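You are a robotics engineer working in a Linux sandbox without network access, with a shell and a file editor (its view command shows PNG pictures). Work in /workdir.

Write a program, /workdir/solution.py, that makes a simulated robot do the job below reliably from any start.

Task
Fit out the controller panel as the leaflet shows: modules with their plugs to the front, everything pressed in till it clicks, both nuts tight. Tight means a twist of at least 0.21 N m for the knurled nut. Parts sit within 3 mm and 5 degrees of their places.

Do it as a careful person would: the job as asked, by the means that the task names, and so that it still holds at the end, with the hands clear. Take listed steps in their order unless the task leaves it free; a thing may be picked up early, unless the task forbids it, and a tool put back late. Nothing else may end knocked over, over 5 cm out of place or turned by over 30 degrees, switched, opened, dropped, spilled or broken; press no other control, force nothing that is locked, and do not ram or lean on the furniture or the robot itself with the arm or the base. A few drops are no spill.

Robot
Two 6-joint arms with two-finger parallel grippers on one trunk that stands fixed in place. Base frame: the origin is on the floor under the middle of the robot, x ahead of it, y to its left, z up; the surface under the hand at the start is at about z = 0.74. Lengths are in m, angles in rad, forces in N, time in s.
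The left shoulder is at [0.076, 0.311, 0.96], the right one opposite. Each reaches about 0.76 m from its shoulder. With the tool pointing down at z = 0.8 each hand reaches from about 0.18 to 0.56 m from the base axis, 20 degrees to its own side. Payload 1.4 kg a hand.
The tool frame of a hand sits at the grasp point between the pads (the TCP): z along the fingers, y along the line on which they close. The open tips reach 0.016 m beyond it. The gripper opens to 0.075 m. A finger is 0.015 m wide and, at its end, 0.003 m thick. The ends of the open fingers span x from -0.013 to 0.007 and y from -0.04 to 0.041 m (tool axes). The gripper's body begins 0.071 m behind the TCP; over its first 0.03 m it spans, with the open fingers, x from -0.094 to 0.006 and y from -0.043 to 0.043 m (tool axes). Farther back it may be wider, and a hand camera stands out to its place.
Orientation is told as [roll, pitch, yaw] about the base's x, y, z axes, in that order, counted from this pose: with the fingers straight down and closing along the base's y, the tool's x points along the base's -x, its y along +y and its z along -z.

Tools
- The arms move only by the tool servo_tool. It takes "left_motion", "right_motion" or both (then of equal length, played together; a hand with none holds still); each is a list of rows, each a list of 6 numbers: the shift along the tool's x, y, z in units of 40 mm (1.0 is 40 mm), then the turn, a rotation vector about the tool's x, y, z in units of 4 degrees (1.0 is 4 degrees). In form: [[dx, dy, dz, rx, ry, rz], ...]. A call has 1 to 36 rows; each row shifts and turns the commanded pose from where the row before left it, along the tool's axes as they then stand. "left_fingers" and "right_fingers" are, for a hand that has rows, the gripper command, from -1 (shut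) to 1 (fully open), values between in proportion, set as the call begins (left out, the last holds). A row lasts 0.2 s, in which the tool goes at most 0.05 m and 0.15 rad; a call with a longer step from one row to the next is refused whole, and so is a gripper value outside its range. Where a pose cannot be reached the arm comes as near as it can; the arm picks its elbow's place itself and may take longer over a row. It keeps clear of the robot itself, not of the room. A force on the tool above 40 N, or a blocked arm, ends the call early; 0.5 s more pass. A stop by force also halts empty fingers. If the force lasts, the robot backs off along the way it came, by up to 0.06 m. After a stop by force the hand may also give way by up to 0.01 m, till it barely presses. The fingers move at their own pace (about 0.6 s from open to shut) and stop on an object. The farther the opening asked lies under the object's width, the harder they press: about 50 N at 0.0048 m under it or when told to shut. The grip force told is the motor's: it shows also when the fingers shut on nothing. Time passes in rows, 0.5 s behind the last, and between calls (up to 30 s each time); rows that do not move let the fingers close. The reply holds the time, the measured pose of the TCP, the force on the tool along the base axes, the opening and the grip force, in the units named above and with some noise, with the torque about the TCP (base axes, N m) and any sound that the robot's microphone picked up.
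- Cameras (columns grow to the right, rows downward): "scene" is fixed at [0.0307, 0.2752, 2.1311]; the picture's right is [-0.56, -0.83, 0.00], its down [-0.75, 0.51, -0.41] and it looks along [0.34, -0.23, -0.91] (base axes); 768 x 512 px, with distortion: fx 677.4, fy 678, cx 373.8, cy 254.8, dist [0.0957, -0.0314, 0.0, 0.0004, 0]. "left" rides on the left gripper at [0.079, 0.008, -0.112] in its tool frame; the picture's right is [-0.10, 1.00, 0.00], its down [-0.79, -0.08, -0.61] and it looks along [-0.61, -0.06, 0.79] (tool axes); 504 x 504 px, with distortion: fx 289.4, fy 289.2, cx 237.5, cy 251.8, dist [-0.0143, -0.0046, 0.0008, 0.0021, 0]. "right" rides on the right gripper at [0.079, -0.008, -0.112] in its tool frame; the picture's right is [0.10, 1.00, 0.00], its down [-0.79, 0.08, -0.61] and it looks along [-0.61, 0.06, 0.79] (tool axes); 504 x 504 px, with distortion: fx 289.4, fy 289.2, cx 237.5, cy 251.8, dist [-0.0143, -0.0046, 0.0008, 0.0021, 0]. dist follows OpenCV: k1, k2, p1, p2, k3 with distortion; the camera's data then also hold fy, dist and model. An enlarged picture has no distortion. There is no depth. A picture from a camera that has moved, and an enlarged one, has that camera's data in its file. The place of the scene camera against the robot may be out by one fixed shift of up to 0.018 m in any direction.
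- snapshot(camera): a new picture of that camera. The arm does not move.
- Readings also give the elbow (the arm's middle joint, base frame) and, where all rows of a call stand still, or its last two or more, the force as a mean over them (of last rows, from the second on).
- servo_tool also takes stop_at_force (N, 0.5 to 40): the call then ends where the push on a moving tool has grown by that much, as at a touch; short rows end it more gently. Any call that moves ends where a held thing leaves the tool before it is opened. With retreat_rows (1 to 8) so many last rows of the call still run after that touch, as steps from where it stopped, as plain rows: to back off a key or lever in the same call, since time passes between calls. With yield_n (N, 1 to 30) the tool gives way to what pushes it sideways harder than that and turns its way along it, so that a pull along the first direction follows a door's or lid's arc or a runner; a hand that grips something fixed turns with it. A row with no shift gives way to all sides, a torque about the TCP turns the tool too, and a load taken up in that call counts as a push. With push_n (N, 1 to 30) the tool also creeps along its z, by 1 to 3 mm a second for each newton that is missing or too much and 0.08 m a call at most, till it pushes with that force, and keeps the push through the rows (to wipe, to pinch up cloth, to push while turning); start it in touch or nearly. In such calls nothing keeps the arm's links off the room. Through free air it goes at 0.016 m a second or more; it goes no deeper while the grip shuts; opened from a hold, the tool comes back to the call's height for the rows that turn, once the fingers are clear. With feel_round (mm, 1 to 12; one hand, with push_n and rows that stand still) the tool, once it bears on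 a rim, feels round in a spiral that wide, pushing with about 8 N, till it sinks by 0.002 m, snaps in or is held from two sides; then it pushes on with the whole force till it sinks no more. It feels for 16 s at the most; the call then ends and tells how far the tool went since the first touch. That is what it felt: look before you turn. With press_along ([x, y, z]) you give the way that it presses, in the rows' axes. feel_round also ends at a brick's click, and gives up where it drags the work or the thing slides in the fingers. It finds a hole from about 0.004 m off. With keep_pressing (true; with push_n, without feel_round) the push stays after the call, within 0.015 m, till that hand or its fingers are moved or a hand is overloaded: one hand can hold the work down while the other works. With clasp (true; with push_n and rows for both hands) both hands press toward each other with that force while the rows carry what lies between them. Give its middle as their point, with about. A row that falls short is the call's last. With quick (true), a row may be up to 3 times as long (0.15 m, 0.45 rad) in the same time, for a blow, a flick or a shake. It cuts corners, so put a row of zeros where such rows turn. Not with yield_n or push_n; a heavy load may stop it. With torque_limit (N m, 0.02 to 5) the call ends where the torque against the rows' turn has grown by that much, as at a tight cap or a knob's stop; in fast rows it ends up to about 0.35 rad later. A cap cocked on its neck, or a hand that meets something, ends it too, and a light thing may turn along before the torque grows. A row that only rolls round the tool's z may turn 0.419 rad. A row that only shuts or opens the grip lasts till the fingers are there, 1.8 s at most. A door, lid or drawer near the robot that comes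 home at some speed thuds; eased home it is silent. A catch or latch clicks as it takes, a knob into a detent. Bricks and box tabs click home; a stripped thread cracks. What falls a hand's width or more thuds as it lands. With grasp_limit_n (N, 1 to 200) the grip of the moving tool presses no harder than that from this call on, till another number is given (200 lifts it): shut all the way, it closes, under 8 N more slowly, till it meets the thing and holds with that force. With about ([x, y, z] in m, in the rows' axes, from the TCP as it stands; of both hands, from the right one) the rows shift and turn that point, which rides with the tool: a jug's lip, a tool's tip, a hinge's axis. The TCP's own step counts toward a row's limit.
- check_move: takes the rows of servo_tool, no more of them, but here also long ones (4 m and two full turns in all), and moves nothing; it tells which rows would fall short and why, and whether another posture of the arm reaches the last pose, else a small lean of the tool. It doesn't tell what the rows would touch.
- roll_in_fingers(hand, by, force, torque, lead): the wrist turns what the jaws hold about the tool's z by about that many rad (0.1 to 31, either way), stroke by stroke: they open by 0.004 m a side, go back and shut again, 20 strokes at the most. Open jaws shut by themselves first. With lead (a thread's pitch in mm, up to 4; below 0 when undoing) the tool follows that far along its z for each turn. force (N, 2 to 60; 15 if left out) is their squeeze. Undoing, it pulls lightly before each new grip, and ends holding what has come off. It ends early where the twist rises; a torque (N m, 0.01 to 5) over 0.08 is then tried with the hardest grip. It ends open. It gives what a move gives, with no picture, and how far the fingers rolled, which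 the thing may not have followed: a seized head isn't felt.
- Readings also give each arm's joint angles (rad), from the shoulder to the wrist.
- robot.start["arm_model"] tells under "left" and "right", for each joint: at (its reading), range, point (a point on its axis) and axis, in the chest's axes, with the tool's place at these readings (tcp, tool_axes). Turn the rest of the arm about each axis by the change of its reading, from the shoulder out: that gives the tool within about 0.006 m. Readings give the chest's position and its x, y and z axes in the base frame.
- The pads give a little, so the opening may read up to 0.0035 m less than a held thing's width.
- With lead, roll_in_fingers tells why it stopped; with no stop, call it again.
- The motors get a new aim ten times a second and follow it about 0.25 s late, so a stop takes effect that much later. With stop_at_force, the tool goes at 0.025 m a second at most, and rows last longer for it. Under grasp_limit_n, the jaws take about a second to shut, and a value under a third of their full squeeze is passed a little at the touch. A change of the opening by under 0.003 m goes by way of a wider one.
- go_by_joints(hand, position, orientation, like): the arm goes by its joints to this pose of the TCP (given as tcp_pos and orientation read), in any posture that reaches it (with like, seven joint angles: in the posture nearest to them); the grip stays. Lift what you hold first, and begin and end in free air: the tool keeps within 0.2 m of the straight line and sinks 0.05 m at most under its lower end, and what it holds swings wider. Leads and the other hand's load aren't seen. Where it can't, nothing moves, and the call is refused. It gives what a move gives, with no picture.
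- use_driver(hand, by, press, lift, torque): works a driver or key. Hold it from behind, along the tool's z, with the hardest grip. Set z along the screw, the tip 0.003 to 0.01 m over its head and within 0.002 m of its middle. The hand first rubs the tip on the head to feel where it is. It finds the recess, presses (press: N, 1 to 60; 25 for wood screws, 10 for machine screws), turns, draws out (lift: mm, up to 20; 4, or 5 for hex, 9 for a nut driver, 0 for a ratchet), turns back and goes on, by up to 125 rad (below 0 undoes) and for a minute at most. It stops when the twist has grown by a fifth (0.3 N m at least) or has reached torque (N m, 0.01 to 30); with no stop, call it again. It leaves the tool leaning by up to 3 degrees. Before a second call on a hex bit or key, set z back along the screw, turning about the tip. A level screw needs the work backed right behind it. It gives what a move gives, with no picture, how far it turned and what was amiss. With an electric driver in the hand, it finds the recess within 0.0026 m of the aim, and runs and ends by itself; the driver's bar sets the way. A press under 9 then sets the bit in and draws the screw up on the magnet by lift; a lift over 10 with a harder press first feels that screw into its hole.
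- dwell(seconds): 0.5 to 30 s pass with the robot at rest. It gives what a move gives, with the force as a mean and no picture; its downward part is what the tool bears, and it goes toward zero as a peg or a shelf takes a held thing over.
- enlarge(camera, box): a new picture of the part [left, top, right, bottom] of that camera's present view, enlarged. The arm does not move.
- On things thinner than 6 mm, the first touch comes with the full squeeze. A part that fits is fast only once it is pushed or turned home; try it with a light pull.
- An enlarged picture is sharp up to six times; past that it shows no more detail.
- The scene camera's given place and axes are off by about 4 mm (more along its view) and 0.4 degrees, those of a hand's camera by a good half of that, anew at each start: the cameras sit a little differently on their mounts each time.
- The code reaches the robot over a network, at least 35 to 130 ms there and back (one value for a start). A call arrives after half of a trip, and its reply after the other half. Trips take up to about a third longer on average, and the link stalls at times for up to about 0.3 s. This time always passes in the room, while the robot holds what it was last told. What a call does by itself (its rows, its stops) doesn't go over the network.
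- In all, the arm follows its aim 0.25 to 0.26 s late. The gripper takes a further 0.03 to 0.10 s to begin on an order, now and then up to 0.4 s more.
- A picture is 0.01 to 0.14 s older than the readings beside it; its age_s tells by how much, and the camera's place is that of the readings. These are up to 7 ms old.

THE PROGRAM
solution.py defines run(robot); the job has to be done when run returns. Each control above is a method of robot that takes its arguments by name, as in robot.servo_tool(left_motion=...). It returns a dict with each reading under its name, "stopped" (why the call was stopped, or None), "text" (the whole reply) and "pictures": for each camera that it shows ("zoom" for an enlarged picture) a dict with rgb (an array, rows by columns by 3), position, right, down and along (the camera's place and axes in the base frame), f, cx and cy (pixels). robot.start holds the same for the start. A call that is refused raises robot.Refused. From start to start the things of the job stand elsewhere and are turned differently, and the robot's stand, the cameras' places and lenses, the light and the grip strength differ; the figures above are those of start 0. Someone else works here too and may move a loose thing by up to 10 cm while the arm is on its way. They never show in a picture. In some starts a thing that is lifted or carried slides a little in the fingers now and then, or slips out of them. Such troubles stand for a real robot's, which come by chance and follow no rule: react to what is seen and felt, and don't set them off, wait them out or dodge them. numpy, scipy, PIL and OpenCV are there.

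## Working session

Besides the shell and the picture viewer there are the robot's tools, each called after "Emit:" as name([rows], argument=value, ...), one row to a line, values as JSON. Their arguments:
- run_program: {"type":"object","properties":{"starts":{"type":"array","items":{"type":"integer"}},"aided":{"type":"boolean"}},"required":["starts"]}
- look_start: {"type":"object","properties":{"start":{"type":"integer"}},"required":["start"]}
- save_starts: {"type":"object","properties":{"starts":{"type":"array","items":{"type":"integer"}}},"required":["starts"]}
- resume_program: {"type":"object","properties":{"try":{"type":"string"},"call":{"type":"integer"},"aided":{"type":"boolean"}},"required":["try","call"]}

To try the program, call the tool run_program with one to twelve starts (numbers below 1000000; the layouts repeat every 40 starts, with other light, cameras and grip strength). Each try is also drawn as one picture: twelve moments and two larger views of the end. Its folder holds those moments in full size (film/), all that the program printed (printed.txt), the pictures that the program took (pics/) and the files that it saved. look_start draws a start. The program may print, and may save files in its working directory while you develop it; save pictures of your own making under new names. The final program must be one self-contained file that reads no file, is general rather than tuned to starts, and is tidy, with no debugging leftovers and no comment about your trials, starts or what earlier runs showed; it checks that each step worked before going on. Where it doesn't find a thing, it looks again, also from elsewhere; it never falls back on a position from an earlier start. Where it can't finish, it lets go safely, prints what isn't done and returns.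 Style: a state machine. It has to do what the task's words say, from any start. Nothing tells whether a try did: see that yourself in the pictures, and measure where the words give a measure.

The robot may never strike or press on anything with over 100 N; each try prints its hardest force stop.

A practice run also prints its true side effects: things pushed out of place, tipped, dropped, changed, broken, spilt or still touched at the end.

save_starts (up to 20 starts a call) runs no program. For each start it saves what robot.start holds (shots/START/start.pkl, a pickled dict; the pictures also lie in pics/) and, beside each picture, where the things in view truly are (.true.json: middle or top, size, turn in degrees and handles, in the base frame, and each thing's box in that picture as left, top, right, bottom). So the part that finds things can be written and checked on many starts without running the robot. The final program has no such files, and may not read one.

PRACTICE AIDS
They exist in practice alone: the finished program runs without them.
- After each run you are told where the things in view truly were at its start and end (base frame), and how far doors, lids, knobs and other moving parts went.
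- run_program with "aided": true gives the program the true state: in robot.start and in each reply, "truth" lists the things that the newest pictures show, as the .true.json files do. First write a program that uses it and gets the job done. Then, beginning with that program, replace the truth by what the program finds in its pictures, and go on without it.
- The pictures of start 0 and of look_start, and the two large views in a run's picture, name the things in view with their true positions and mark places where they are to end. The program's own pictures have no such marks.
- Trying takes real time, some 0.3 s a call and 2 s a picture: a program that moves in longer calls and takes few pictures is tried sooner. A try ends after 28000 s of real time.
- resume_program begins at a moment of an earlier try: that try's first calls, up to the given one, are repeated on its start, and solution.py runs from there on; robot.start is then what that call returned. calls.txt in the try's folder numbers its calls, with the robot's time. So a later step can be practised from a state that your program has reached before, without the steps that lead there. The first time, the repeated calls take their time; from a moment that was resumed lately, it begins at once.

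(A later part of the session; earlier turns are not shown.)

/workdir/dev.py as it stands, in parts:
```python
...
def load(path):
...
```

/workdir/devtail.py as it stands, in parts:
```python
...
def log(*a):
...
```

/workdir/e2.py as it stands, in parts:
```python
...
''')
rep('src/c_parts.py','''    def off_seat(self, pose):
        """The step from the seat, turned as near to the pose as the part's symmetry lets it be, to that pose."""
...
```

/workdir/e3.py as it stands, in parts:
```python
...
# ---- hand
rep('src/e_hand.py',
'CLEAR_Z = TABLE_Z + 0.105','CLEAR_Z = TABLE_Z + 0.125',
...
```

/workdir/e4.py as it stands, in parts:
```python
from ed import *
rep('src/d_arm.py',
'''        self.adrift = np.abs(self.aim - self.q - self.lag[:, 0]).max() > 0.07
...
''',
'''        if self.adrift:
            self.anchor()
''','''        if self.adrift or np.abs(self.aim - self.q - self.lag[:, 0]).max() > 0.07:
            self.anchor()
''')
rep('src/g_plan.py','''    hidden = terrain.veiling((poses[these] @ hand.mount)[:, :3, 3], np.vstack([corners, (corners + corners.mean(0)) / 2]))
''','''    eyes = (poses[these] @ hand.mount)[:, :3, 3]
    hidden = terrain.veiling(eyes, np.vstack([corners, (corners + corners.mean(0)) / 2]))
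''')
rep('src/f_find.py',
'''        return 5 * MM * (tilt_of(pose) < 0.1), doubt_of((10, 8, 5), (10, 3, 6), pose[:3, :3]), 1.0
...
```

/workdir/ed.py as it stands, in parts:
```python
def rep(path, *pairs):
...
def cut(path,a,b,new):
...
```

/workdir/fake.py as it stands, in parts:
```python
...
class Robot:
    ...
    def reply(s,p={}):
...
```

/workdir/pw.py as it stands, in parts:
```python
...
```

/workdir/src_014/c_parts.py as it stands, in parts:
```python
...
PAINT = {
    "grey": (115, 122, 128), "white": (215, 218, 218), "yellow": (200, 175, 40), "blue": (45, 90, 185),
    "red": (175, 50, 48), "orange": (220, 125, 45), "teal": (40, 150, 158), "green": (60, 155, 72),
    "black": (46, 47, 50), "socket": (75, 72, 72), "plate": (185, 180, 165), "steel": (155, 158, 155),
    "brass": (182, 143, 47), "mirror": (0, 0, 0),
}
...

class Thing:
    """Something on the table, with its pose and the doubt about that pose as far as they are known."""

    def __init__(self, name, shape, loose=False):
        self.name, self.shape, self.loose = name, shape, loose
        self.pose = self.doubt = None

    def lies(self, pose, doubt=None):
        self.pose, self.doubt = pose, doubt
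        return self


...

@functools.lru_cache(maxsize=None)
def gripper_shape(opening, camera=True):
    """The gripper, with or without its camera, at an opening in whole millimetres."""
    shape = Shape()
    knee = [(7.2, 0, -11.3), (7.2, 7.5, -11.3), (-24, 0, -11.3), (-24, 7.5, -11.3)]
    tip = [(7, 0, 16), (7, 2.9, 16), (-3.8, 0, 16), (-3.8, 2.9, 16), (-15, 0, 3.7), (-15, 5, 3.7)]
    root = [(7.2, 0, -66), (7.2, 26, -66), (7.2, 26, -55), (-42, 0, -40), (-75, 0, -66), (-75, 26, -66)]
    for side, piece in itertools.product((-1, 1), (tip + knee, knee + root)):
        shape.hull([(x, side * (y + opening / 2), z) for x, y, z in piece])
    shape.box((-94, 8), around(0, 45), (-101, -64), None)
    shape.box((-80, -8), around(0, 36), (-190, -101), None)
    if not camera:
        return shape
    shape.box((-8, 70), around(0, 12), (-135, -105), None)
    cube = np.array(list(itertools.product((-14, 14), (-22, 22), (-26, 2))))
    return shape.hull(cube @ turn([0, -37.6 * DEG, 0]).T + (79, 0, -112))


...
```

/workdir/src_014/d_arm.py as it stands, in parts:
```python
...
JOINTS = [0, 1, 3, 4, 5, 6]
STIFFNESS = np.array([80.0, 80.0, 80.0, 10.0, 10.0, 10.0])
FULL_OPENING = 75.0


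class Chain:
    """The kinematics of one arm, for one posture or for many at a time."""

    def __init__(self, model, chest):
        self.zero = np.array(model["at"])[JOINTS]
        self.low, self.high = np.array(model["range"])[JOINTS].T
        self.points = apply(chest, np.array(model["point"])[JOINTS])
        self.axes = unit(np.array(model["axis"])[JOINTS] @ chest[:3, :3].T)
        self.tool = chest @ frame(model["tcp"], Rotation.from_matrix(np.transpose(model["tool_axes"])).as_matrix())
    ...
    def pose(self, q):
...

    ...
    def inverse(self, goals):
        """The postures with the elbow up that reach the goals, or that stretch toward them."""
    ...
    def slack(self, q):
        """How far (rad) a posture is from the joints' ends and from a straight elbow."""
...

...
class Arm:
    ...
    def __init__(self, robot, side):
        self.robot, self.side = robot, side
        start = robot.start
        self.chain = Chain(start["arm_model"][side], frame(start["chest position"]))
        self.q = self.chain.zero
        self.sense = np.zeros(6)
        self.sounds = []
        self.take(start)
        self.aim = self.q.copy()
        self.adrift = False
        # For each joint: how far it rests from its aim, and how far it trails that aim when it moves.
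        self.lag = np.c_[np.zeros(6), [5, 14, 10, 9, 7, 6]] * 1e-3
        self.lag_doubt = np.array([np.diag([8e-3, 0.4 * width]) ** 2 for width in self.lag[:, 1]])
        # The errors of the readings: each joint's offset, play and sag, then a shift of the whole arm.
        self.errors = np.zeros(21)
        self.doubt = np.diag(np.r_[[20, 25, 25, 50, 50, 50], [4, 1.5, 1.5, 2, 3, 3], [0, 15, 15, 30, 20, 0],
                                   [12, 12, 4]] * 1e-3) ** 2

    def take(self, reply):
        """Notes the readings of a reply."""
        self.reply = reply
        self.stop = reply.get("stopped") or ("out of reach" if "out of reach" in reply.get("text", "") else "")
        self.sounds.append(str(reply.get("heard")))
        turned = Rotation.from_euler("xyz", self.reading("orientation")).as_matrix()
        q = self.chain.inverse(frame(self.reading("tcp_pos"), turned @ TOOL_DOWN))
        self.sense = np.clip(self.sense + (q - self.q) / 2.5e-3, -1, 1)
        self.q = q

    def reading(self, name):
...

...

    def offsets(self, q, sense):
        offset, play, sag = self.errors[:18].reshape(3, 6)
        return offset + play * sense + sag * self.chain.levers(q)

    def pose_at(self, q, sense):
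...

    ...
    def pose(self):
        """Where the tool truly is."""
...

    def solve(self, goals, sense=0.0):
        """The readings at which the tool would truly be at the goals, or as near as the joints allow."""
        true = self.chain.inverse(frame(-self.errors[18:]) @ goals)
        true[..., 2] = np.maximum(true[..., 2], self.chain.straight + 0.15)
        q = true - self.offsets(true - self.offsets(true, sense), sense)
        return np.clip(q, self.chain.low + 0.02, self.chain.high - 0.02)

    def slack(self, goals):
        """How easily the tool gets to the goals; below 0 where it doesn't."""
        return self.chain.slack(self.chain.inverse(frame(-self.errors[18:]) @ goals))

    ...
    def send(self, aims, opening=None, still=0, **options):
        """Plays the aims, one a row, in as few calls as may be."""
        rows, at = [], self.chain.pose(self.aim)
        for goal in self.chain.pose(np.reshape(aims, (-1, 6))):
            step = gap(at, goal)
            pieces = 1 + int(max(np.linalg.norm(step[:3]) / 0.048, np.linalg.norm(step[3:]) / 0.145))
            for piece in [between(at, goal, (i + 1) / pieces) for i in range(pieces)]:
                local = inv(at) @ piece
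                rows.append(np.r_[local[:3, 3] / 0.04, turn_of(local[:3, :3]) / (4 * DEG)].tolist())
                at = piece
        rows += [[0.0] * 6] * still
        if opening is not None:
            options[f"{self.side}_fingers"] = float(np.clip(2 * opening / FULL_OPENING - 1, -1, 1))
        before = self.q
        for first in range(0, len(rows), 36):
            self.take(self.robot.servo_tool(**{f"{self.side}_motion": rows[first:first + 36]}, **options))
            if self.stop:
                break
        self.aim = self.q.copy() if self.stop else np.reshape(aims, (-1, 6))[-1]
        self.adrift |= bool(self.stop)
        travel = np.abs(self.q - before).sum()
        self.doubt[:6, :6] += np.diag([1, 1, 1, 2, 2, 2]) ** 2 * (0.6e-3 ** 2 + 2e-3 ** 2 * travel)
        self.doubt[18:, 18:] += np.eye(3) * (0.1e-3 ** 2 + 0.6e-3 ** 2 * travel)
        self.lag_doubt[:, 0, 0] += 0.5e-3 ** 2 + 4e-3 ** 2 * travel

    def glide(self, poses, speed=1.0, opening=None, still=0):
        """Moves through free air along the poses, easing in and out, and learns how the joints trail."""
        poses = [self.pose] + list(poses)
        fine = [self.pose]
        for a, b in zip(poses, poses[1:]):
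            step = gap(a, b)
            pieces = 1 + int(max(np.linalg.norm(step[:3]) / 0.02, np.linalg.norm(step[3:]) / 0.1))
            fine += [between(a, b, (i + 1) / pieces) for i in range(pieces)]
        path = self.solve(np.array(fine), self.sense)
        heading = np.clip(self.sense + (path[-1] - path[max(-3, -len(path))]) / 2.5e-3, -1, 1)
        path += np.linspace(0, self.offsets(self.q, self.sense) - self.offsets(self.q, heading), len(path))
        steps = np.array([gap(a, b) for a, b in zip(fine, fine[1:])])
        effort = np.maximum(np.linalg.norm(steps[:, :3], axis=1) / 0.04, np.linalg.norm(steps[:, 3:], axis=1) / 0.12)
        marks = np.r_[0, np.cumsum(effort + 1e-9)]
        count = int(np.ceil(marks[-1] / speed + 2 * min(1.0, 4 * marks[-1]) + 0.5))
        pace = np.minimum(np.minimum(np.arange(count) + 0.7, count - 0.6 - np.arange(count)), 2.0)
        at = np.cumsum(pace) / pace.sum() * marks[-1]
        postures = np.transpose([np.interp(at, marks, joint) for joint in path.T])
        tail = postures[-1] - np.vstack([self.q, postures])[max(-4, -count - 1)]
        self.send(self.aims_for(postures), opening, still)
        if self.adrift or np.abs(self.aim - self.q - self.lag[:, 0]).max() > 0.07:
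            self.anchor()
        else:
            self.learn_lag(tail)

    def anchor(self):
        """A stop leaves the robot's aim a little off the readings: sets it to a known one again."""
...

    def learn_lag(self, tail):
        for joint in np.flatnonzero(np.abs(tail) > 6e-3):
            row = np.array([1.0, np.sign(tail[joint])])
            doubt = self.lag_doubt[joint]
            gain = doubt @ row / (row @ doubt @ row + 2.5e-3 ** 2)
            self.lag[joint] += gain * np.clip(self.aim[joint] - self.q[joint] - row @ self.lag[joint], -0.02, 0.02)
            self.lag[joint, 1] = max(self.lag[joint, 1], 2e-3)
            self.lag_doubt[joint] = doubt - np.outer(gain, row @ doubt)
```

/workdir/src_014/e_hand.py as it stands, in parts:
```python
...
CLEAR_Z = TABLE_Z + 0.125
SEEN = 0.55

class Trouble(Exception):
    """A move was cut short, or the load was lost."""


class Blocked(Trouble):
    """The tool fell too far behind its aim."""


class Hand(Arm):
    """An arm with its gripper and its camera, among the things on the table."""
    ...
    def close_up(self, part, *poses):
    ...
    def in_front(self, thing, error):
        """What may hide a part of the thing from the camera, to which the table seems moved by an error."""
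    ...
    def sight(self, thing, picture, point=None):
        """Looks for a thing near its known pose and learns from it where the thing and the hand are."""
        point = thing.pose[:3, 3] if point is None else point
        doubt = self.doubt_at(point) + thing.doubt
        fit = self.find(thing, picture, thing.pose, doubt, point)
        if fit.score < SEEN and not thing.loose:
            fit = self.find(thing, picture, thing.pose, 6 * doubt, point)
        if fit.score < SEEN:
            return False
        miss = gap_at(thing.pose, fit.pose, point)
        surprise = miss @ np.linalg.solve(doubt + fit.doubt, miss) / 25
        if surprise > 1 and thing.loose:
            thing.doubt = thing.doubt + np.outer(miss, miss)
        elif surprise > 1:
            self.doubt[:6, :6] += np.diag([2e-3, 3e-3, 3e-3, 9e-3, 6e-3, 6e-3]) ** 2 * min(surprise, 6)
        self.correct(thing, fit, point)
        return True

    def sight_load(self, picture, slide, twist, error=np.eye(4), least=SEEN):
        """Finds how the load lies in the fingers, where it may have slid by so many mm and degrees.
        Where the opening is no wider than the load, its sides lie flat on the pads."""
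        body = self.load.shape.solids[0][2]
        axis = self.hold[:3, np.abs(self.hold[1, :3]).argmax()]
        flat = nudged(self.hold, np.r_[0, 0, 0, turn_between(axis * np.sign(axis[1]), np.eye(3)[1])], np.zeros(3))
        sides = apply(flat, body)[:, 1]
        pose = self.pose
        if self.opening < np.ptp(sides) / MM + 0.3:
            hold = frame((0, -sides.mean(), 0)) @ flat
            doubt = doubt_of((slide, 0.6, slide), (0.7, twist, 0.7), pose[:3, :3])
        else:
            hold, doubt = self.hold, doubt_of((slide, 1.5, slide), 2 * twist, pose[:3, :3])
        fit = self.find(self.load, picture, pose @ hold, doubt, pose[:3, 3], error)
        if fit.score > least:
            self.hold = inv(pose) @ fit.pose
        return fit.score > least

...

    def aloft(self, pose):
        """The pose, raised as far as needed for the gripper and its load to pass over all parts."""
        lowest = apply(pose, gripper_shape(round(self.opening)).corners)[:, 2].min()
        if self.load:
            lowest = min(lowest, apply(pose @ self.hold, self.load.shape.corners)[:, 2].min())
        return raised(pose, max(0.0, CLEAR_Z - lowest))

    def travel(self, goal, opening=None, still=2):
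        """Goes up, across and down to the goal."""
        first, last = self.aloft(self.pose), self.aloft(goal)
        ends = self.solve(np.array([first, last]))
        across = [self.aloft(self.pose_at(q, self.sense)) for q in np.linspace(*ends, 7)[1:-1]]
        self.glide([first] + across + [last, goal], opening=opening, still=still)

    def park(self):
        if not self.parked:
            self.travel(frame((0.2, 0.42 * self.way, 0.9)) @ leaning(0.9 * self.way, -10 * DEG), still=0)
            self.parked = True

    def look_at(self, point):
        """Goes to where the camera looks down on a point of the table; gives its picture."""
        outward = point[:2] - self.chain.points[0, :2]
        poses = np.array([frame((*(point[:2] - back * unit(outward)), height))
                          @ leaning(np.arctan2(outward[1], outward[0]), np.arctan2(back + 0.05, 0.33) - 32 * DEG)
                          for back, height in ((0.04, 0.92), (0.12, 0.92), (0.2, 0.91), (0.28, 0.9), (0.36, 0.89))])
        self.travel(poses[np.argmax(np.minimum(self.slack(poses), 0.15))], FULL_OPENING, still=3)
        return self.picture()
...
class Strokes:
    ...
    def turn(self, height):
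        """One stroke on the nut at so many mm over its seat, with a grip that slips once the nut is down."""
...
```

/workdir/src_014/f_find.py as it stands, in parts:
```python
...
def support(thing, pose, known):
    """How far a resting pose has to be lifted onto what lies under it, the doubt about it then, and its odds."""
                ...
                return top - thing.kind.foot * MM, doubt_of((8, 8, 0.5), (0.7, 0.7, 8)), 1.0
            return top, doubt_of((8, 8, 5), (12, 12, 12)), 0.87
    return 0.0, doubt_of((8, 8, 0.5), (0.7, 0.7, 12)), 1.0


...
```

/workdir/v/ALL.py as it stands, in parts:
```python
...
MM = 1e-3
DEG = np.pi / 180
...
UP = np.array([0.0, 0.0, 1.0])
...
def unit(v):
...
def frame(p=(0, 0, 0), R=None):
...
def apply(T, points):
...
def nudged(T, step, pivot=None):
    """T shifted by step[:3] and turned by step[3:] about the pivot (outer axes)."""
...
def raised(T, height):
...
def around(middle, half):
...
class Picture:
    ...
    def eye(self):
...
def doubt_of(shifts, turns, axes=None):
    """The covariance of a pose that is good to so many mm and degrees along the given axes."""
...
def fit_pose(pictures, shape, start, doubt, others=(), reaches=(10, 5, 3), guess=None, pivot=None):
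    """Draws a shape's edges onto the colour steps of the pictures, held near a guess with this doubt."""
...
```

```bash
cd /workdir; sed -n 1,365p src/b_vis.py
```

```text
# ---------------------------------------------------------------- shapes

class Shape:
    """A rigid thing made of convex solids and of outlines on their faces (given in mm)."""

    def __init__(self):
        self.solids = []
        self.paints = []
        self.edges = []

    def prism(self, outline, z0, z1, colour, radius=0.0, smooth=False, creases=True, flanks=None):
        """An upright prism over a counter-clockwise outline; without a colour it only hides and blocks."""
        flanks = flanks or colour
        outline = np.asarray(outline, float)
        low = np.c_[outline, np.full(len(outline), z0)] * MM
        high = np.c_[outline, np.full(len(outline), z1)] * MM
        along = np.roll(low, -1, 0) - low
        sides = unit(np.c_[along[:, 1], -along[:, 0], along[:, 2]])
        normals = np.vstack([sides, UP, -UP])
        offsets = np.r_[(sides * low).sum(1), z1 * MM, -z0 * MM]
        self.solids.append((normals, offsets, np.vstack([low, high])))
        self.paints.append(colour)
        if colour is not None:
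            for i in range(len(outline)):
                j = (i + 1) % len(outline)
                self.edge(high[i], high[j], sides[i], UP, colour, radius, creases)
                self.edge(low[i], low[j], sides[i], -UP, flanks, radius, creases)
                self.edge(low[j], high[j], sides[i], sides[j], flanks,
                          0 if smooth else radius, creases and not smooth)
        return self

    def box(self, x, y, z, colour, **look):
        return self.prism(rectangle(x, y), z[0], z[1], colour, **look)

    def hull(self, points):
        points = np.asarray(points, float) * MM
        planes = np.unique(ConvexHull(points).equations.round(7), axis=0)
        self.solids.append((planes[:, :3], -planes[:, 3], points))
        self.paints.append(None)
        return self

    def opening(self, outline, z, colour):
        """The rim of a hole in an upward face of the given colour."""
        rim = np.c_[outline, np.full(len(outline), z)] * MM
        for a, b in zip(rim, np.roll(rim, -1, 0)):
            self.edge(b, a, UP, UP, colour, 0, True)
        return self

    def joined(self, other, pose):
        """This shape with another fixed to it."""
        both, R = Shape(), pose[:3, :3]
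        both.solids = self.solids + [(normals @ R.T, offsets + normals @ R.T @ pose[:3, 3], apply(pose, corners))
                                     for normals, offsets, corners in other.solids]
        both.paints = self.paints + other.paints
        both.edges = self.edges + [np.r_[apply(pose, row[:3]), apply(pose, row[3:6]), R @ row[6:9], R @ row[9:12],
                                         row[12:]] for row in other.edges]
        return both

    def edge(self, a, b, face, other_face, colour, radius, crease):
        self.edges.append(np.r_[a, b, face, other_face, colour, radius * MM, crease])

    def table(self):
        return np.array(self.edges, float)

    def corners(self):
        return np.vstack([solid[2] for solid in self.solids])

    def skin(self):
        """Points all over the solids, closer together on the small ones."""
        skin = []
        for _, _, corners in self.solids:
            spacing = np.clip(np.linalg.norm(np.ptp(corners, axis=0)) / 14, 3 * MM, 9 * MM)
            shares = np.array([(i, j, 16 - i - j) for i in range(17) for j in range(17 - i)]) / 16
            points = (shares @ corners[ConvexHull(corners).simplices]).reshape(-1, 3)
            cells = (points / (spacing * np.array([1, 0.5, 1]))).round()
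            skin += [corners, points[np.unique(cells, axis=0, return_index=True)[1]]]
        return np.vstack(skin)

    def hides(self, eye, points, slack=0.0):
        """Which of the points lie behind or inside a solid, seen from the eye (own axes)."""
        rays = points - eye
        hidden = np.zeros(len(points), bool)
        for normals, offsets, _ in self.solids:
            room = offsets + slack - normals @ eye
            rate = rays @ normals.T
            reach = room / np.where(np.abs(rate) < 1e-12, 1e-12, rate)
            enter = np.where(rate < 0, reach, 0).max(1)
            leave = np.where(rate >= 0, reach, 1).min(1)
            hidden |= (enter < leave) & (enter < 1)
        return hidden

    def top_under(self, point):
        """The height of the highest upright solid under or over a point (own axes), or 0."""
        return max([0.0] + [corners[:, 2].max() for normals, offsets, corners in self.solids
                            if (normals[:-2] @ point < offsets[:-2]).all()])


def rectangle(x, y):
    return np.array([[x[0], y[0]], [x[1], y[0]], [x[1], y[1]], [x[0], y[1]]], float)


def polygon(x, y, radius, sides=20, phase=0.0):
    angle = phase + np.arange(sides) * 2 * np.pi / sides
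    return np.c_[x + radius * np.cos(angle), y + radius * np.sin(angle)]


def around(middle, half):
    return middle - half, middle + half


# ---------------------------------------------------------------- pictures

class Picture:
    """A camera picture with its lens and its pose; a coarser grain widens the search for edges in it."""

    def __init__(self, shot, pose=None, grain=1.0):
        self.rgb = np.asarray(shot["rgb"], np.float32)
        self.grain = grain
        axes = np.array([shot["right"], shot["down"], shot["along"]], float).T
        self.pose = frame(shot["position"], Rotation.from_matrix(axes).as_matrix()) if pose is None else pose
        self.focal = np.array([shot["f"], shot.get("fy", shot["f"])], float)
        self.centre = np.array([shot["cx"], shot["cy"]], float)
        self.dist = np.array(shot.get("dist", np.zeros(5)), float)
        self.size = np.array(self.rgb.shape[1::-1])

    @property
    def eye(self):
        return self.pose[:3, 3]

    def project(self, points):
        """Pixels of the points; those behind the camera land far outside."""
        local = (np.asarray(points) - self.eye) @ self.pose[:3, :3]
        xy = local[..., :2] / np.maximum(local[..., 2:], 1e-3)
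        x, y = xy[..., 0], xy[..., 1]
        r2 = np.minimum(x * x + y * y, 1.8)
        k1, k2, p1, p2, k3 = self.dist
        gain = 1 + r2 * (k1 + r2 * (k2 + r2 * k3))
        x0, y0 = np.clip(x, -1.3, 1.3), np.clip(y, -1.3, 1.3)
        bent = np.stack([x * gain + 2 * p1 * x0 * y0 + p2 * (r2 + 2 * x0 * x0),
                         y * gain + 2 * p2 * x0 * y0 + p1 * (r2 + 2 * y0 * y0)], -1)
        return np.where(local[..., 2:] > 0.01, bent * self.focal + self.centre, -1e4)

    def rays(self, pixels):
        matrix = np.array([[self.focal[0], 0, self.centre[0]], [0, self.focal[1], self.centre[1]], [0, 0, 1]])
        xy = cv2.undistortPoints(np.asarray(pixels, float).reshape(-1, 1, 2), matrix, self.dist)[:, 0]
        return unit(np.c_[xy, np.ones(len(xy))] @ self.pose[:3, :3].T)

    def inside(self, pixels, margin=3):
        return ((pixels > margin) & (pixels < self.size - 1 - margin)).all(-1)

    def sample(self, pixels, image=None):
        flat = np.asarray(pixels, np.float32).reshape(-1, 2)
        count = len(flat)
        flat = np.vstack([flat, np.zeros((-count % 1024 or (count == 0) * 1024, 2), np.float32)])
        image = self.rgb if image is None else image
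        out = cv2.remap(image, flat.reshape(-1, 1024, 2), None, cv2.INTER_LINEAR, borderMode=cv2.BORDER_REPLICATE)
        return out.reshape((-1,) + image.shape[2:])[:count].reshape(np.shape(pixels)[:-1] + image.shape[2:])


def likeness(seen, colour):
    """How well (0 to 1) a seen colour fits a paint under unknown shading.
    A mirror may show any colour, and brass may glare white."""
    colour = np.asarray(colour, np.float32)
    shade = np.clip((seen * colour).sum(-1) / ((colour * colour).sum(-1) + 1), 0.3, 1.45)
    miss = np.linalg.norm(seen - shade[..., None] * colour, axis=-1)
    fit = np.where(colour.any(-1), 1 / (1 + (miss / (14 + 0.17 * np.linalg.norm(seen, axis=-1))) ** 4), 0.7)
    return np.maximum(fit, ramp(seen[..., :2].min(-1), 180, 225) * (colour == PAINT["brass"]).all(-1))


class Outline:
    """Points along those edges of a shape that a picture should show."""

    def __init__(self, picture, shape, pose, others=(), spacing=7.0, limit=700):
        self.picture = picture
        table = shape.table
        eye = apply(inv(pose), picture.eye)
        sight = unit(eye - (table[:, :3] + table[:, 3:6]) / 2)
        facing = np.c_[(table[:, 6:9] * sight).sum(1), (table[:, 9:12] * sight).sum(1)]
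        rim = (facing.max(1) > 0) & (facing.min(1) <= 0)
        crease = (facing.min(1) > 0.08) & (table[:, 16] > 0)
        ends = picture.project(apply(pose, table[:, :6].reshape(-1, 2, 3)))
        length = np.minimum(np.linalg.norm(ends[:, 1] - ends[:, 0], axis=1), 1500)
        counts = np.where(rim | crease, np.maximum(np.round(length / spacing - 0.3), length > 2.5), 0).astype(int)
        edge = np.repeat(np.arange(len(table)), counts)
        share = (np.arange(len(edge)) - np.repeat(np.cumsum(counts) - counts, counts) + 0.7) / (counts[edge] + 0.4)
        points = self.points_on(table, edge, share, rim[edge], eye)
        keep = np.flatnonzero(picture.inside(picture.project(apply(pose, points)), 4))
        keep = keep[np.linspace(0, len(keep) - 1, min(len(keep), 2 * limit)).astype(int)]
        near = points[keep] + unit(eye - points[keep]) * (0.4 * MM + 3 * table[edge[keep], 15:16])
        shown = ~shape.hides(eye, near, -0.05 * MM)
        for other, other_pose, slack in others:
            back = inv(other_pose)
            shown &= ~other.hides(apply(back, picture.eye), apply(back @ pose, near), slack)
        keep = keep[shown]
        keep = keep[np.linspace(0, len(keep) - 1, min(len(keep), limit)).astype(int)]
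        self.edge, self.share, self.rim, self.points = edge[keep], share[keep], rim[edge[keep]], points[keep]
        row = table[self.edge]
        self.colour = row[:, 12:15]
        self.trust = np.where((self.rim | (row[:, 15] == 0)) & self.colour.any(1), 1.0, 0.4)
        self.span = np.minimum(length[self.edge] / np.maximum(counts[self.edge], 1), spacing)
        along = unit(row[:, 3:6] - row[:, :3])
        self.pixels = picture.project(apply(pose, self.points))
        self.along = unit(picture.project(apply(pose, self.points + along * 1e-4)) - self.pixels)
        self.normal = self.along[:, ::-1] * [1, -1]
        outward = np.where(self.rim[:, None], row[:, 6:9] + row[:, 9:12], np.cross(along, row[:, 6:9]))
        side = ((picture.project(apply(pose, self.points + outward * 1e-4)) - self.pixels) * self.normal).sum(1)
        self.normal *= np.where(side < 0, -1, 1)[:, None]

    @staticmethod
    def points_on(table, edge, share, rim, eye):
        row = table[edge]
        points = row[:, :3] + (row[:, 3:6] - row[:, :3]) * share[:, None]
        corner = row[:, 6:9] + row[:, 9:12]
        grazed = unit(np.cross(row[:, 3:6] - row[:, :3], points - eye))
        grazed *= np.sign((grazed * corner).sum(1))[:, None]
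        return points + row[:, 15:16] * (np.where(rim[:, None], grazed, unit(corner)) - corner)

    def __len__(self):
        return len(self.points)

    def measure(self, reach, blur):
        """Finds up to three colour steps across the outline at each point."""
        steps = np.arange(-reach - 5, reach + 6)
        slide = np.linspace(-0.4, 0.4, 5)[None, :, None] * self.span[:, None, None] * self.along[:, None, :]
        grid = (self.pixels[:, None, :] + slide)[:, None] + steps[None, :, None, None] * self.normal[:, None, None, :]
        profile = self.picture.sample(grid).mean(2)
        slope = np.linalg.norm(ndimage.gaussian_filter1d(profile, blur, axis=1, order=1), axis=2)
        level = ndimage.gaussian_filter1d(np.linalg.norm(profile, axis=2), 2.5, axis=1)
        contrast = slope / (level + 90)
        strength = contrast ** 2 / (contrast ** 2 + 0.012 ** 2) * (0.55 + np.minimum(contrast / 0.2, 0.45))
        strength *= np.roll(likeness(profile, self.colour[:, None, :]), 3, axis=1)
        peak = (slope >= np.roll(slope, 1, 1)) & (slope > np.roll(slope, -1, 1)) & (np.abs(steps) <= reach)
        strength *= peak & self.picture.inside(grid[:, :, 2], 1)
        best = np.argsort(-strength, axis=1)[:, :3].clip(1, len(steps) - 2)
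        before, at, after = (np.take_along_axis(slope, best + k, 1) for k in (-1, 0, 1))
        fine = np.clip(0.5 * (before - after) / np.minimum(before - 2 * at + after, -1e-6), -0.5, 0.5)
        self.offsets = steps[best] + fine
        self.strength = np.take_along_axis(strength, best, 1)

    def match(self, pose, width):
        """Each point's miss (px) to its likeliest colour step, and that step's weight."""
        moved = ((self.picture.project(apply(pose, self.points)) - self.pixels) * self.normal).sum(1)
        miss = self.offsets - moved[:, None]
        weight = self.strength / (1 + (miss / width) ** 2) ** 2
        best = weight.argmax(1)[:, None]
        return np.take_along_axis(miss, best, 1)[:, 0], np.take_along_axis(weight, best, 1)[:, 0]

    def slopes(self, pose, pivot):
        """How each point moves across the outline (px) as the pose is nudged."""
        points = apply(pose, self.points)
        here = self.picture.project(points)
        by_shift = np.stack([((self.picture.project(points + d) - here) * self.normal).sum(1)
                             for d in np.eye(3) * 1e-5], 1) / 1e-5
        return np.c_[by_shift, np.cross(points - pivot, by_shift)]


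class Fit:
    """A pose found in pictures: with the share of its outline that was met, and its uncertainty."""

    def __init__(self, pose, score=0.0, count=0, doubt=None):
        self.pose, self.score, self.count, self.doubt = pose, score, count, doubt


def doubt_of(shifts, turns, axes=None):
    """The covariance of a pose that is good to so many mm and degrees along the given axes."""
    sigma = np.r_[np.broadcast_to(shifts, 3) * MM, np.broadcast_to(turns, 3) * DEG]
    both = np.kron(np.eye(2), np.eye(3) if axes is None else axes)
    return both @ np.diag(sigma ** 2) @ both.T


def fit_pose(pictures, shape, start, doubt, others=(), reaches=(10, 5, 3), guess=None, pivot=None):
    """Draws a shape's edges onto the colour steps of the pictures, held near a guess with this doubt."""
    prior = np.linalg.inv(doubt)
    guess = start if guess is None else guess
    anchor = np.zeros(3) if pivot is None else apply(inv(guess), pivot)
    pose = start
    for reach in reaches:
        outlines = [o for o in (Outline(p, shape, pose, others) for p in pictures) if len(o)]
        if sum(map(len, outlines)) < 12:
            return Fit(pose)
        for outline in outlines:
            outline.measure(round(reach * outline.picture.grain), 1.0 if reach < 8 else 1.3)
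        for width in np.geomspace(0.8 * reach, max(1.0, 0.2 * reach), 6):
            centre = apply(pose, anchor)
            away = np.r_[apply(guess, anchor) - centre, gap(pose, guess)[3:]]
            normal, pull = prior.copy(), prior @ away
            for outline in outlines:
                miss, weight = outline.match(pose, width * outline.picture.grain)
                slopes = outline.slopes(pose, centre)
                weighted = slopes.T * (weight * outline.trust / (1.0 + 0.5 * width ** 2) / outline.picture.grain)
                normal += weighted @ slopes
                pull += weighted @ miss
            pose = nudged(pose, np.linalg.solve(normal, pull), centre)
    met = np.concatenate([np.minimum(o.match(pose, 1.8 * o.picture.grain)[1] / 0.45, 1) * o.trust for o in outlines])
    score = met.sum() / sum(o.trust.sum() for o in outlines)
    return Fit(pose, score, len(met), np.linalg.inv(normal))


def sweep(picture, shape, guesses, doubt, pivot, others=(), keep=3):
    """Slides the guesses across the picture as far as the doubt allows; gives the poses that match best."""
    tried = []
    for guess in guesses:
        outline = Outline(picture, shape, guess, others, limit=200)
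        if len(outline) < 12:
            continue
        root = np.linalg.cholesky(doubt)
        points = apply(guess, outline.points)
        moves = np.array([picture.project(apply(nudged(np.eye(4), 0.1 * step, pivot), points)) - outline.pixels
                          for step in root.T]) / 0.1
        drift = moves.mean(1)
        _, sizes, ways = np.linalg.svd((moves - drift[:, None]).reshape(6, -1).T, full_matrices=False)
        radius = np.clip(3 * np.linalg.norm(drift, 2), 5, 70)
        count = min(3, int(sizes[0] / np.sqrt(len(points)) / max(1.5, radius / 15)))
        for share in np.linspace(-2, 2, 2 * count + 1) if count else [0]:
            step = root @ (share * (ways[0] - np.linalg.pinv(drift.T) @ drift.T @ ways[0]))
            tried.append((nudged(guess, step, pivot), root @ np.linalg.pinv(drift.T), radius))
    if not tried:
        return []
    radius = max(entry[2] for entry in tried)
    scale = max(1.0, radius / 22)
    smooth = cv2.GaussianBlur(picture.rgb, (0, 0), 1.1 * scale)
    level = np.linalg.norm(smooth, axis=2)[..., None] + 90
    dx, dy = (cv2.Sobel(smooth, cv2.CV_32F, *d, scale=scale / 8) / level for d in ((1, 0), (0, 1)))
    tensor = np.dstack([(dx * dx).sum(2), (dx * dy).sum(2), (dy * dy).sum(2)])
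    ticks = np.arange(-radius, radius + 0.1, 1.5 * scale)
    slides = np.stack(np.meshgrid(ticks, ticks), -1)
    paints, found = {}, []
    for pose, follow, _ in tried:
        outline = Outline(picture, shape, pose, others, limit=200)
        if len(outline) < 12:
            continue
        spots = outline.pixels + slides[:, :, None, :]
        nx, ny = outline.normal.T
        t = picture.sample(spots, tensor)
        across = t[..., 0] * nx * nx + 2 * t[..., 1] * nx * ny + t[..., 2] * ny * ny
        vote = np.maximum(3 * across - 2 * (t[..., 0] + t[..., 2]), 0)
        vote = np.sqrt(vote / (vote + 0.035 ** 2)) * picture.inside(spots, 0)
        for colour in np.unique(outline.colour, axis=0):
            if tuple(colour) not in paints:
                paints[tuple(colour)] = likeness(smooth, colour).astype(np.float32)
            own = (outline.colour == colour).all(1)
            inner = spots[:, :, own] - outline.normal[own] * (1.5 + 1.5 * scale)
            vote[:, :, own] *= picture.sample(inner, paints[tuple(colour)])
        score = (vote * outline.trust).sum(2) / (outline.trust.sum() + 8)
        for row, column in np.argwhere((score == ndimage.maximum_filter(score, 7)) & (score > 0.6 * score.max())):
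            found.append((score[row, column], nudged(pose, follow @ slides[row, column], pivot)))
    return [pose for _, pose in sorted(found, key=lambda entry: -entry[0])[:keep]]


def find_pose(pictures, shape, guess, doubt, pivot, others=(), good=0.8):
    """Fits a shape at the guess and, unless that is plainly right, wherever else the doubt lets it be."""
    def merit(fit):
        miss = gap_at(guess, fit.pose, pivot)
        return fit.score - 0.01 * np.clip(miss @ np.linalg.solve(doubt, miss) - 8, 0, 25)

    fits = [fit_pose(pictures, shape, guess, doubt, others, pivot=pivot)]
    if fits[0].score < good:
        fits += [fit_pose(pictures, shape, start, doubt, others, (12, 7, 4, 3), guess, pivot)
                 for start in sweep(pictures[0], shape, [guess], doubt, pivot, others)]
    return max(fits, key=merit)
```

```bash
cd /workdir; cat feas.py | head -60; echo ----; cat t10.py; echo ----; cat t11.py; echo ----; cat fake.py; echo ---; cat ed.py
```

```text
from dev import *
class Rb: pass
def world(n):
    r=Rb(); r.start=pickle.load(open(f'shots/{n}/start.pkl','rb')); T=json.load(open(f'shots/{n}/pics/000_scene.true.json'))['things']
    panel=Thing('panel',panel_shape(),False).lies(frame([.574,.030,.74]),doubt_of(.15,.07)); parts=parts_list(panel)
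    def P(t,z=.74): return frame([*t['centre'][:2],z])@yawed((t['yaw']+90)*DEG)
    D=doubt_of((2.5,2.5,.3),(.3,.3,3))
    for p,nm in zip(parts,('power','processor','safety','input','output')):
        for t in T:
            if t['name'].startswith(nm): p.lies(P(t),D)
    for p in parts[5:10]: p.lies(frame([.48,dict(red=.249,white=.287,blue=.325,grey=.363,yellow=.401)[p.colour],.743]),D)
    R=[t for t in T if 'relay' in t['name']]
    for p,t in zip([parts[i] for i in (10,11,13,12)],R): p.lies(P(t),D)
    for p in parts[14:17]: p.lies(frame([.565,dict(red=-.187,yellow=-.225,green=-.263)[p.colour],.743]),D)
    for t in T:
        if 'bar' in t['name']: parts[17].lies(frame([*t['centre'][:2],t['centre'][2]-.004])@yawed(t['yaw']*DEG),D)
    rng=np.random.default_rng(n)
    for p,y in zip(parts[18:],(-.34,-.39)): p.lies(frame([rng.uniform(.5,.78),y,.74]),D)
    fix=[Thing('plug rack',rack_shape(192,9),False).lies(frame([.48,.325,.74]),D),Thing('fuse rack',rack_shape(114,14),False).lies(frame([.565,-.225,.74]),D),Thing('rest',rest_shape(),False).lies(frame([.657,-.2,.74]),D)]
    return r,panel,parts,[panel]+parts+fix
def desc(m):
    if m is None: return 'NONE'
    T=m.part.pose@m.entry; G=m.target@m.held; lean=lambda T:np.degrees(np.arccos(-T[2,2])); hd=lambda T:np.degrees(np.arctan2(-T[0,1],T[1,1]))
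    tip=apply(m.held,FINGER_TIP*MM)/MM
    return f"{m.hand.side[0]}{lean(T):.0f}@{hd(T):.0f}>{hd(G):.0f} a{tip[0]:.0f}d{m.part.kind.height-tip[2]:.0f}"+(f" sk{np.degrees(np.linalg.norm(gap(m.entry,m.held)[3:])):.0f}" if not np.allclose(m.entry,m.held) else '')+('' if m.final else f' ST({m.target[0,3]:.2f},{m.target[1,3]:.2f})')+f' c{m.cost:.1f}'
if __name__=='__main__':
  sel=eval(sys.argv[2]) if len(sys.argv)>2 else range(20)
  for n in eval(sys.argv[1]):
    r,panel,parts,things=world(n); H=[Hand(r,s,things) for s in HANDS]; out=[]; t=time.time()
    for i,p in enumerate(parts):
        if p.pose is not None and i in sel:
            o=f'{i}({p.pose[0,3]:.2f},{p.pose[1,3]:.2f},{yaw_of(p.pose)/DEG:.0f})' if p.kind in(MODULE,BAR,NUT) else f'{i}'
            for k in range(3):
                m=Planner(H,p,things).next_move(); o+=' '+desc(m)
                if m is None or m.final: break
                p.pose=m.target
            out.append(o)
        p.pose=p.goal
    print(n,' | '.join(out),f'{time.time()-t:.0f}s',flush=True)
----
from pw import *
for n in eval(sys.argv[1]):
    H,panel,parts,things=stage(n,0); out=[]; t=time.time()
    for i,p in enumerate(parts):
        if p.pose is not None and i in eval(sys.argv[2]):
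            o=f'{i}:'
            for k in range(3):
                m=Planner(H,p,things,[]).next_move(); o+=' '+desc(m,p)
                if m is None or 'dz' in desc(m,p): break
                p.pose=m.target
            out.append(o)
        panel.shape=panel.shape.joined(p.shape,p.seat); things.remove(p)
    print(n,' | '.join(out),f'{time.time()-t:.0f}s',flush=True)
----
from pw import *
np.set_printoptions(precision=0,suppress=True,linewidth=220)
for n in range(20):
    H,panel,parts,things=stage(n,17); p=parts[17]; rest=[t for t in things if t.name=='rest'][0]
    m=Planner(H,p,things,[]).next_move()
    print(n,'rest',rest.pose[:2,3]*1e3,'bar',pr(p.pose),desc(m,p),'nuts',[q.pose[:2,3]*1e3 for q in parts[18:] if q.pose is not None])
----
"""A crude stand-in robot (no physics, start pictures only) to catch programming errors before a real try."""
import pickle,json,sys,os,numpy as np,copy
os.makedirs('/tmp/fake',exist_ok=True)
d=pickle.load(open('/workdir/shots/0/start.pkl','rb'));d['truth']=json.load(open('/workdir/shots/0/pics/000_scene.true.json'))['things']
g={};exec(compile(open('/workdir/solution.py').read().replace("open('log.txt'","open('/tmp/fake/log.txt'"),'solution.py','exec'),g);os.chdir('/tmp/fake')
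from scipy.spatial.transform import Rotation as Rot
class Robot:
    class Refused(Exception): pass
    def __init__(s):
        s.start=d;s.r={k:v for k,v in d.items()};s.A={h:g['Arm'](s,h) for h in ('left','right')};s.T={h:a.chain.pose(a.q) for h,a in s.A.items()}
    def reply(s,p={}):
        s.r['pictures']=p;s.r['text']='';return dict(s.r)
    def servo_tool(s,**k):
        for h,a in s.A.items():
            rows=k.get(h+'_motion',[]);assert len(rows)<=36
            for r in rows:
                r=np.array(r);assert np.linalg.norm(r[:3])*.04<=.05 and np.linalg.norm(r[3:])*4*np.pi/180<=.15
                s.T[h]=s.T[h]@g['frame'](r[:3]*.04,g['turn'](r[3:]*4*np.pi/180));s.r['t']+=.2
            a.q=a.chain.inverse(s.T[h])
            if rows and a.chain.slack(a.q)<-.1: print('unreachable',h,a.chain.slack(a.q))
            s.r[h+'_tcp_pos']=s.T[h][:3,3];s.r[h+'_orientation']=Rot.from_matrix(s.T[h][:3,:3]@g['TOOL_DOWN']).as_euler('xyz');s.r[h+'_joint angles']=np.insert(a.q,2,0)
            if h+'_fingers' in k: s.r[h+'_opening']=max(.0375*(k[h+'_fingers']+1),J[0].move.width*1e-3 if J[0].move else 0)
        s.r['t']+=.6
        return s.reply()
    def snapshot(s,camera): return s.reply({camera:dict(d['pictures'][camera])})
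    def enlarge(s,camera,box): return s.reply({'zoom':dict(d['pictures'][camera])})
g['SEEN']=-1
_f=g['_find']
def ff(pictures,shape,guess,doubt,pivot,others=(),**k):
    if len(sys.argv)>1:_f(pictures,shape,guess,doubt,pivot,others,**k)
    return g['Fit'](guess,1,100,doubt*.1)
g['_find']=ff
J=[];_ji=g['Job'].__init__
def ji(s,r): _ji(s,r);J.append(s)
g['Job'].__init__=ji
Robot.enlarge=lambda s,camera,box: s.reply({'zoom':dict(d['pictures'][camera])})
_p=g['Descent'].press
def pp(s,*a,**k): _p(s,*a,**k);(s.hand.sounds.append("snap") if a[0]>10 else 0);s.hand.send(s.path[-1]+(s.path[-1]-s.path[-2])*(1 if a[0]>10 or J[0].part.kind.name=="module" else 4))
g['Descent'].press=pp
_r=g['Descent'].run
def rr(s,*a,**k): _r(s,*a,**k);s.hand.send(s.path[-1]+(s.path[-1]-s.path[-2])*(2 if J[0].part.kind.name=='nut' else 4 if J[0].part.kind.name=='bar' else 0))
g['Descent'].run=rr
g['run'](Robot());print(os.popen('tail -3 /tmp/fake/log.txt').read())
---
def rep(path, *pairs):
    s=open('/workdir/'+path).read()
    for a,b in zip(pairs[::2],pairs[1::2]):
        assert s.count(a)==1,(path,s.count(a),a[:70]); s=s.replace(a,b)
    open('/workdir/'+path,'w').write(s)
def cut(path,a,b,new):
    s=open('/workdir/'+path).read(); assert s.count(a)==1,(s.count(a),a); i=s.index(a); j=len(s) if b is None else s.index(b,i+1)
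    open('/workdir/'+path,'w').write(s[:i]+new+s[j:])
```

```bash
cd /workdir; cat > /tmp/e1.py <<'EOF'
import sys; sys.path.insert(0,'/workdir')
from ed import *
rep('src/d_arm.py',
'''FULL_OPENING = 75.0

''','''FULL_OPENING = 75.0


class Trouble(Exception):
    """A move was cut short, or the load was lost."""


class Blocked(Trouble):
    """The tool fell too far behind its aim."""

''',
'''        self.sounds = []
        self.take(start)''','''        self.sounds = []
        self.popped = False
        self.take(start)''',
'''        self.sounds.append(str(reply.get("heard")))
''','''        self.stop = self.stop or ("the elbow has snapped through" if self.overstretched else "")
        self.sounds.append(str(reply.get("heard")))
        self.popped |= "pop" in self.sounds[-1]
''',
'''    def offsets(self, q, sense):''','''    @property
    def overstretched(self):
        return self.reading("joint angles")[JOINTS[2]] < self.chain.straight

    def offsets(self, q, sense):''',
'''    def solve(self, goals, sense=0.0):
        """The readings at which the tool would truly be at the goals, or as near as the joints allow."""
        true = self.chain.inverse(frame(-self.errors[18:]) @ goals)
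        true[..., 2] = np.maximum(true[..., 2], self.chain.straight + 0.15)
''','''    def postures(self, goals):
        """The joints' true angles with the tool at the goals."""
        return self.chain.inverse(frame(-self.errors[18:]) @ goals)

    def solve(self, goals, sense=0.0):
        """The readings at which the tool would truly be at the goals, or as near as the joints allow."""
        true = self.postures(goals)
        true[..., 2] = np.maximum(true[..., 2], self.chain.straight + 0.22)
''',
'''        return self.chain.slack(self.chain.inverse(frame(-self.errors[18:]) @ goals))''',
'''        return self.chain.slack(self.postures(goals))''',
'''        rows, at = [], self.chain.pose(self.aim)
        for goal in self.chain.pose(np.reshape(aims, (-1, 6))):
''','''        aims = np.array(aims).reshape(-1, 6)
        aims[:, 2] = np.maximum(aims[:, 2], self.chain.straight + 0.14)
        rows, at = [], self.chain.pose(self.aim)
        for goal in self.chain.pose(aims):
''',
'''else np.reshape(aims, (-1, 6))[-1]''','''else aims[-1]''',
'''        effort = np.maximum(np.linalg.norm(steps[:, :3], axis=1) / 0.04, np.linalg.norm(steps[:, 3:], axis=1) / 0.12)
''','''        effort = np.max([np.linalg.norm(steps[:, :3], axis=1) / 0.04, np.linalg.norm(steps[:, 3:], axis=1) / 0.12,
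                         np.abs(np.diff(path, axis=0)).max(1) / 0.13], axis=0)
''',
'''        if self.adrift or np.abs(self.aim - self.q - self.lag[:, 0]).max() > 0.07:
            self.anchor()
        else:
''','''        if self.adrift:
            self.anchor()
        elif np.abs(self.aim - self.q - self.lag[:, 0]).max() > 0.07:
            self.adrift = True
            raise Blocked("the arm was held up")
        else:
''',
'''    def learn_lag(self, tail):''','''    def fold_back(self):
        """Bends an overstretched elbow the right way again."""
        self.aim = self.q + (0, -0.45, 0.6, -0.15, 0, 0)
        self.anchor()

    def learn_lag(self, tail):''')
rep('src/e_hand.py',
'''class Trouble(Exception):
    """A move was cut short, or the load was lost."""


class Blocked(Trouble):
    """The tool fell too far behind its aim."""


''','',
'''    def sight_load(self, picture''','''    def sight_closely(self, part):
        """Sights a part in a close picture, and makes sure which way up and which way round it lies."""
        picture = self.close_up(part, part.pose)
        seen = self.sight(part, picture)
        picture.pose = self.pose @ self.mount
        middle = apply(part.pose, part.shape.solids[0][2].mean(0))
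        fits = [fit_pose([picture], part.shape, part.pose @ flip, doubt_of(6, 3), self.in_front(part, np.eye(4)),
                         (14, 8, 4, 3), pivot=middle) for flip in lookalikes(part.kind)]
        merits = [fit.count * (fit.score - SEEN) for fit in fits]
        best = fits[np.argmax(merits)]
        if max(merits) > merits[0] + 12 and best.score > 0.75:
            part.lies(best.pose, doubt_of(2, 2))
            return True
        return seen

    def sight_load(self, picture''',
'''        if fit.score < SEEN:
            return None
        error = fit.pose''','''        if fit.score < 0.75 * SEEN:
            return None
        error = fit.pose''')
cut('src/e_hand.py','    def aloft(self, pose):','    def park(self):','''    def aloft(self, pose):
        """The pose, raised as far as needed for the gripper and its load to pass over all parts,
        and leaning farther where the arm would be too stretched up there."""
        points = gripper_shape(round(self.opening)).corners
        if self.load:
            points = np.vstack([points, apply(self.hold, self.load.shape.corners)])
        inward = unit(np.cross(UP, self.chain.points[0] - pose[:3, 3]))
        for lean in range(0, 31, 3):
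            high = nudged(pose, np.r_[0, 0, 0, inward * lean * DEG])
            high = raised(high, max(0.0, CLEAR_Z - apply(high, points)[:, 2].min()))
            if self.postures(high)[2] > self.chain.straight + 0.35:
                break
        return high

    def travel(self, goal, opening=None, still=2):
        """Goes up and across, and then more slowly down to the goal."""
        first, last = self.aloft(self.pose), self.aloft(goal)
        ends = self.solve(np.array([first, last]))
        across = [self.aloft(self.pose_at(q, self.sense)) for q in np.linspace(*ends, 7)[1:-1]]
        if last[2, 3] - goal[2, 3] < 15 * MM:
            self.glide([first] + across + [last, goal], opening=opening, still=still)
        else:
            self.glide([first] + across + [last], opening=opening)
            self.glide([goal], 0.6, still=still)

''')
rep('src/c_parts.py',
'''class Thing:
    """Something''','''@functools.lru_cache(maxsize=None)
def lookalikes(kind):
    """The quarter and half turns of a part after which its body looks much the same; the first is none at all."""
    body = kind.make(PAINT["grey"]).solids[0][2]
    size, flips = np.ptp(body, axis=0), [np.eye(3)]
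    for R in Rotation.create_group("O").as_matrix().round() if kind.foot else ():
        known = any(np.allclose(R @ turn(UP * yaw), flip, atol=0.01) for flip in flips for yaw in (0, kind.period))
        if not known and np.abs(np.log(np.abs(R) @ size / size)).max() < 0.43:
            flips.append(R)
    return [frame(body.mean(0) - R @ body.mean(0), R) for R in flips]


class Thing:
    """Something''',
'''def gripper_shape(opening, camera=True):
    """The gripper, with or without its camera, at an opening in whole millimetres."""''',
'''def gripper_shape(opening, camera=True, berth=0):
    """The gripper at an opening in whole millimetres, with or without its camera, which may be given a berth."""''',
'''    cube = np.array(list(itertools.product((-14, 14), (-22, 22), (-26, 2))))
''','''    cube = np.array(list(itertools.product(around(0, 14 + berth), around(0, 22 + berth), around(-12, 14 + berth))))
''')
rep('src/f_find.py','doubt_of((8, 8, 5), (12, 12, 12)), 0.87','doubt_of((8, 8, 5), (12, 12, 12)), 0.7 if other.name == f"{thing.kind.name} rack" else 0.87')
EOF
python /tmp/e1.py; cat sv2.py | head -30; sed -n 1,20p dev.py
```

```text
"""survey against truth, on a run's first scene tiles"""
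from sv import *
for run in sys.argv[1:]:
    n=int(run.split('start')[1]);j,view,sc=survey(run);sh=j.panel.pose[:3,3]-[.574,.030,.74]
    print(run,' '.join(f'{t.name.split()[0][:3]}{t.name.split()[-1][0]}:{s*100:.0f}' for t,s in sc.items()))
    o=''
    for t in j.things[1:]:
        if t.pose is None: o+=f' MISSING {t.name};'
        elif not t.loose or 'bar' in t.name: o+=f' {t.name} {((apply(t.pose,[0,0,.004])-sh)*1e3).round()} y{yaw_of(t.pose)/DEG:.0f} t{tilt_of(t.pose)/DEG:.0f};'
    print('    ',o)
import json, pickle, glob, os, time, sys
_src=''.join(open(f).read() for f in sorted(glob.glob('/workdir/src/[a-y]_*.py')))
exec(compile(_src,'ALL','exec'))
open('/workdir/v/ALL.py','w').write(_src)
from mont import mont
np.set_printoptions(precision=2,suppress=True,linewidth=200)
def load(path):
    c=json.load(open(path+'.json')); c['rgb']=cv2.imread(path+'.png')[:,:,::-1]; return c
def overlay(pic,items,scale=1,gain=1.0):
    im=np.clip(255*(pic.rgb[:,:,::-1]/255)**gain,0,255).astype(np.uint8).copy()
    if scale!=1: im=cv2.resize(im,None,fx=scale,fy=scale,interpolation=cv2.INTER_CUBIC)
    for it in items:
        shape,pose=it[:2]; others=it[2] if len(it)>2 else ()
        o=Outline(pic,shape,pose,others)
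        if not len(o): continue
        o.measure(3,1.0); m,w=o.match(pose,1.8)
        for p,ww in zip(o.pixels,w):
            cv2.circle(im,tuple((((p+.5)*scale-.5)*16).round().astype(int).tolist()),14,(0,255,255) if ww>.3 else (255,0,255),-1,cv2.LINE_AA,4)
    return im
def pr(T): return np.r_[T[:3,3]*1e3,turn_of(T[:3,:3])/DEG]
```

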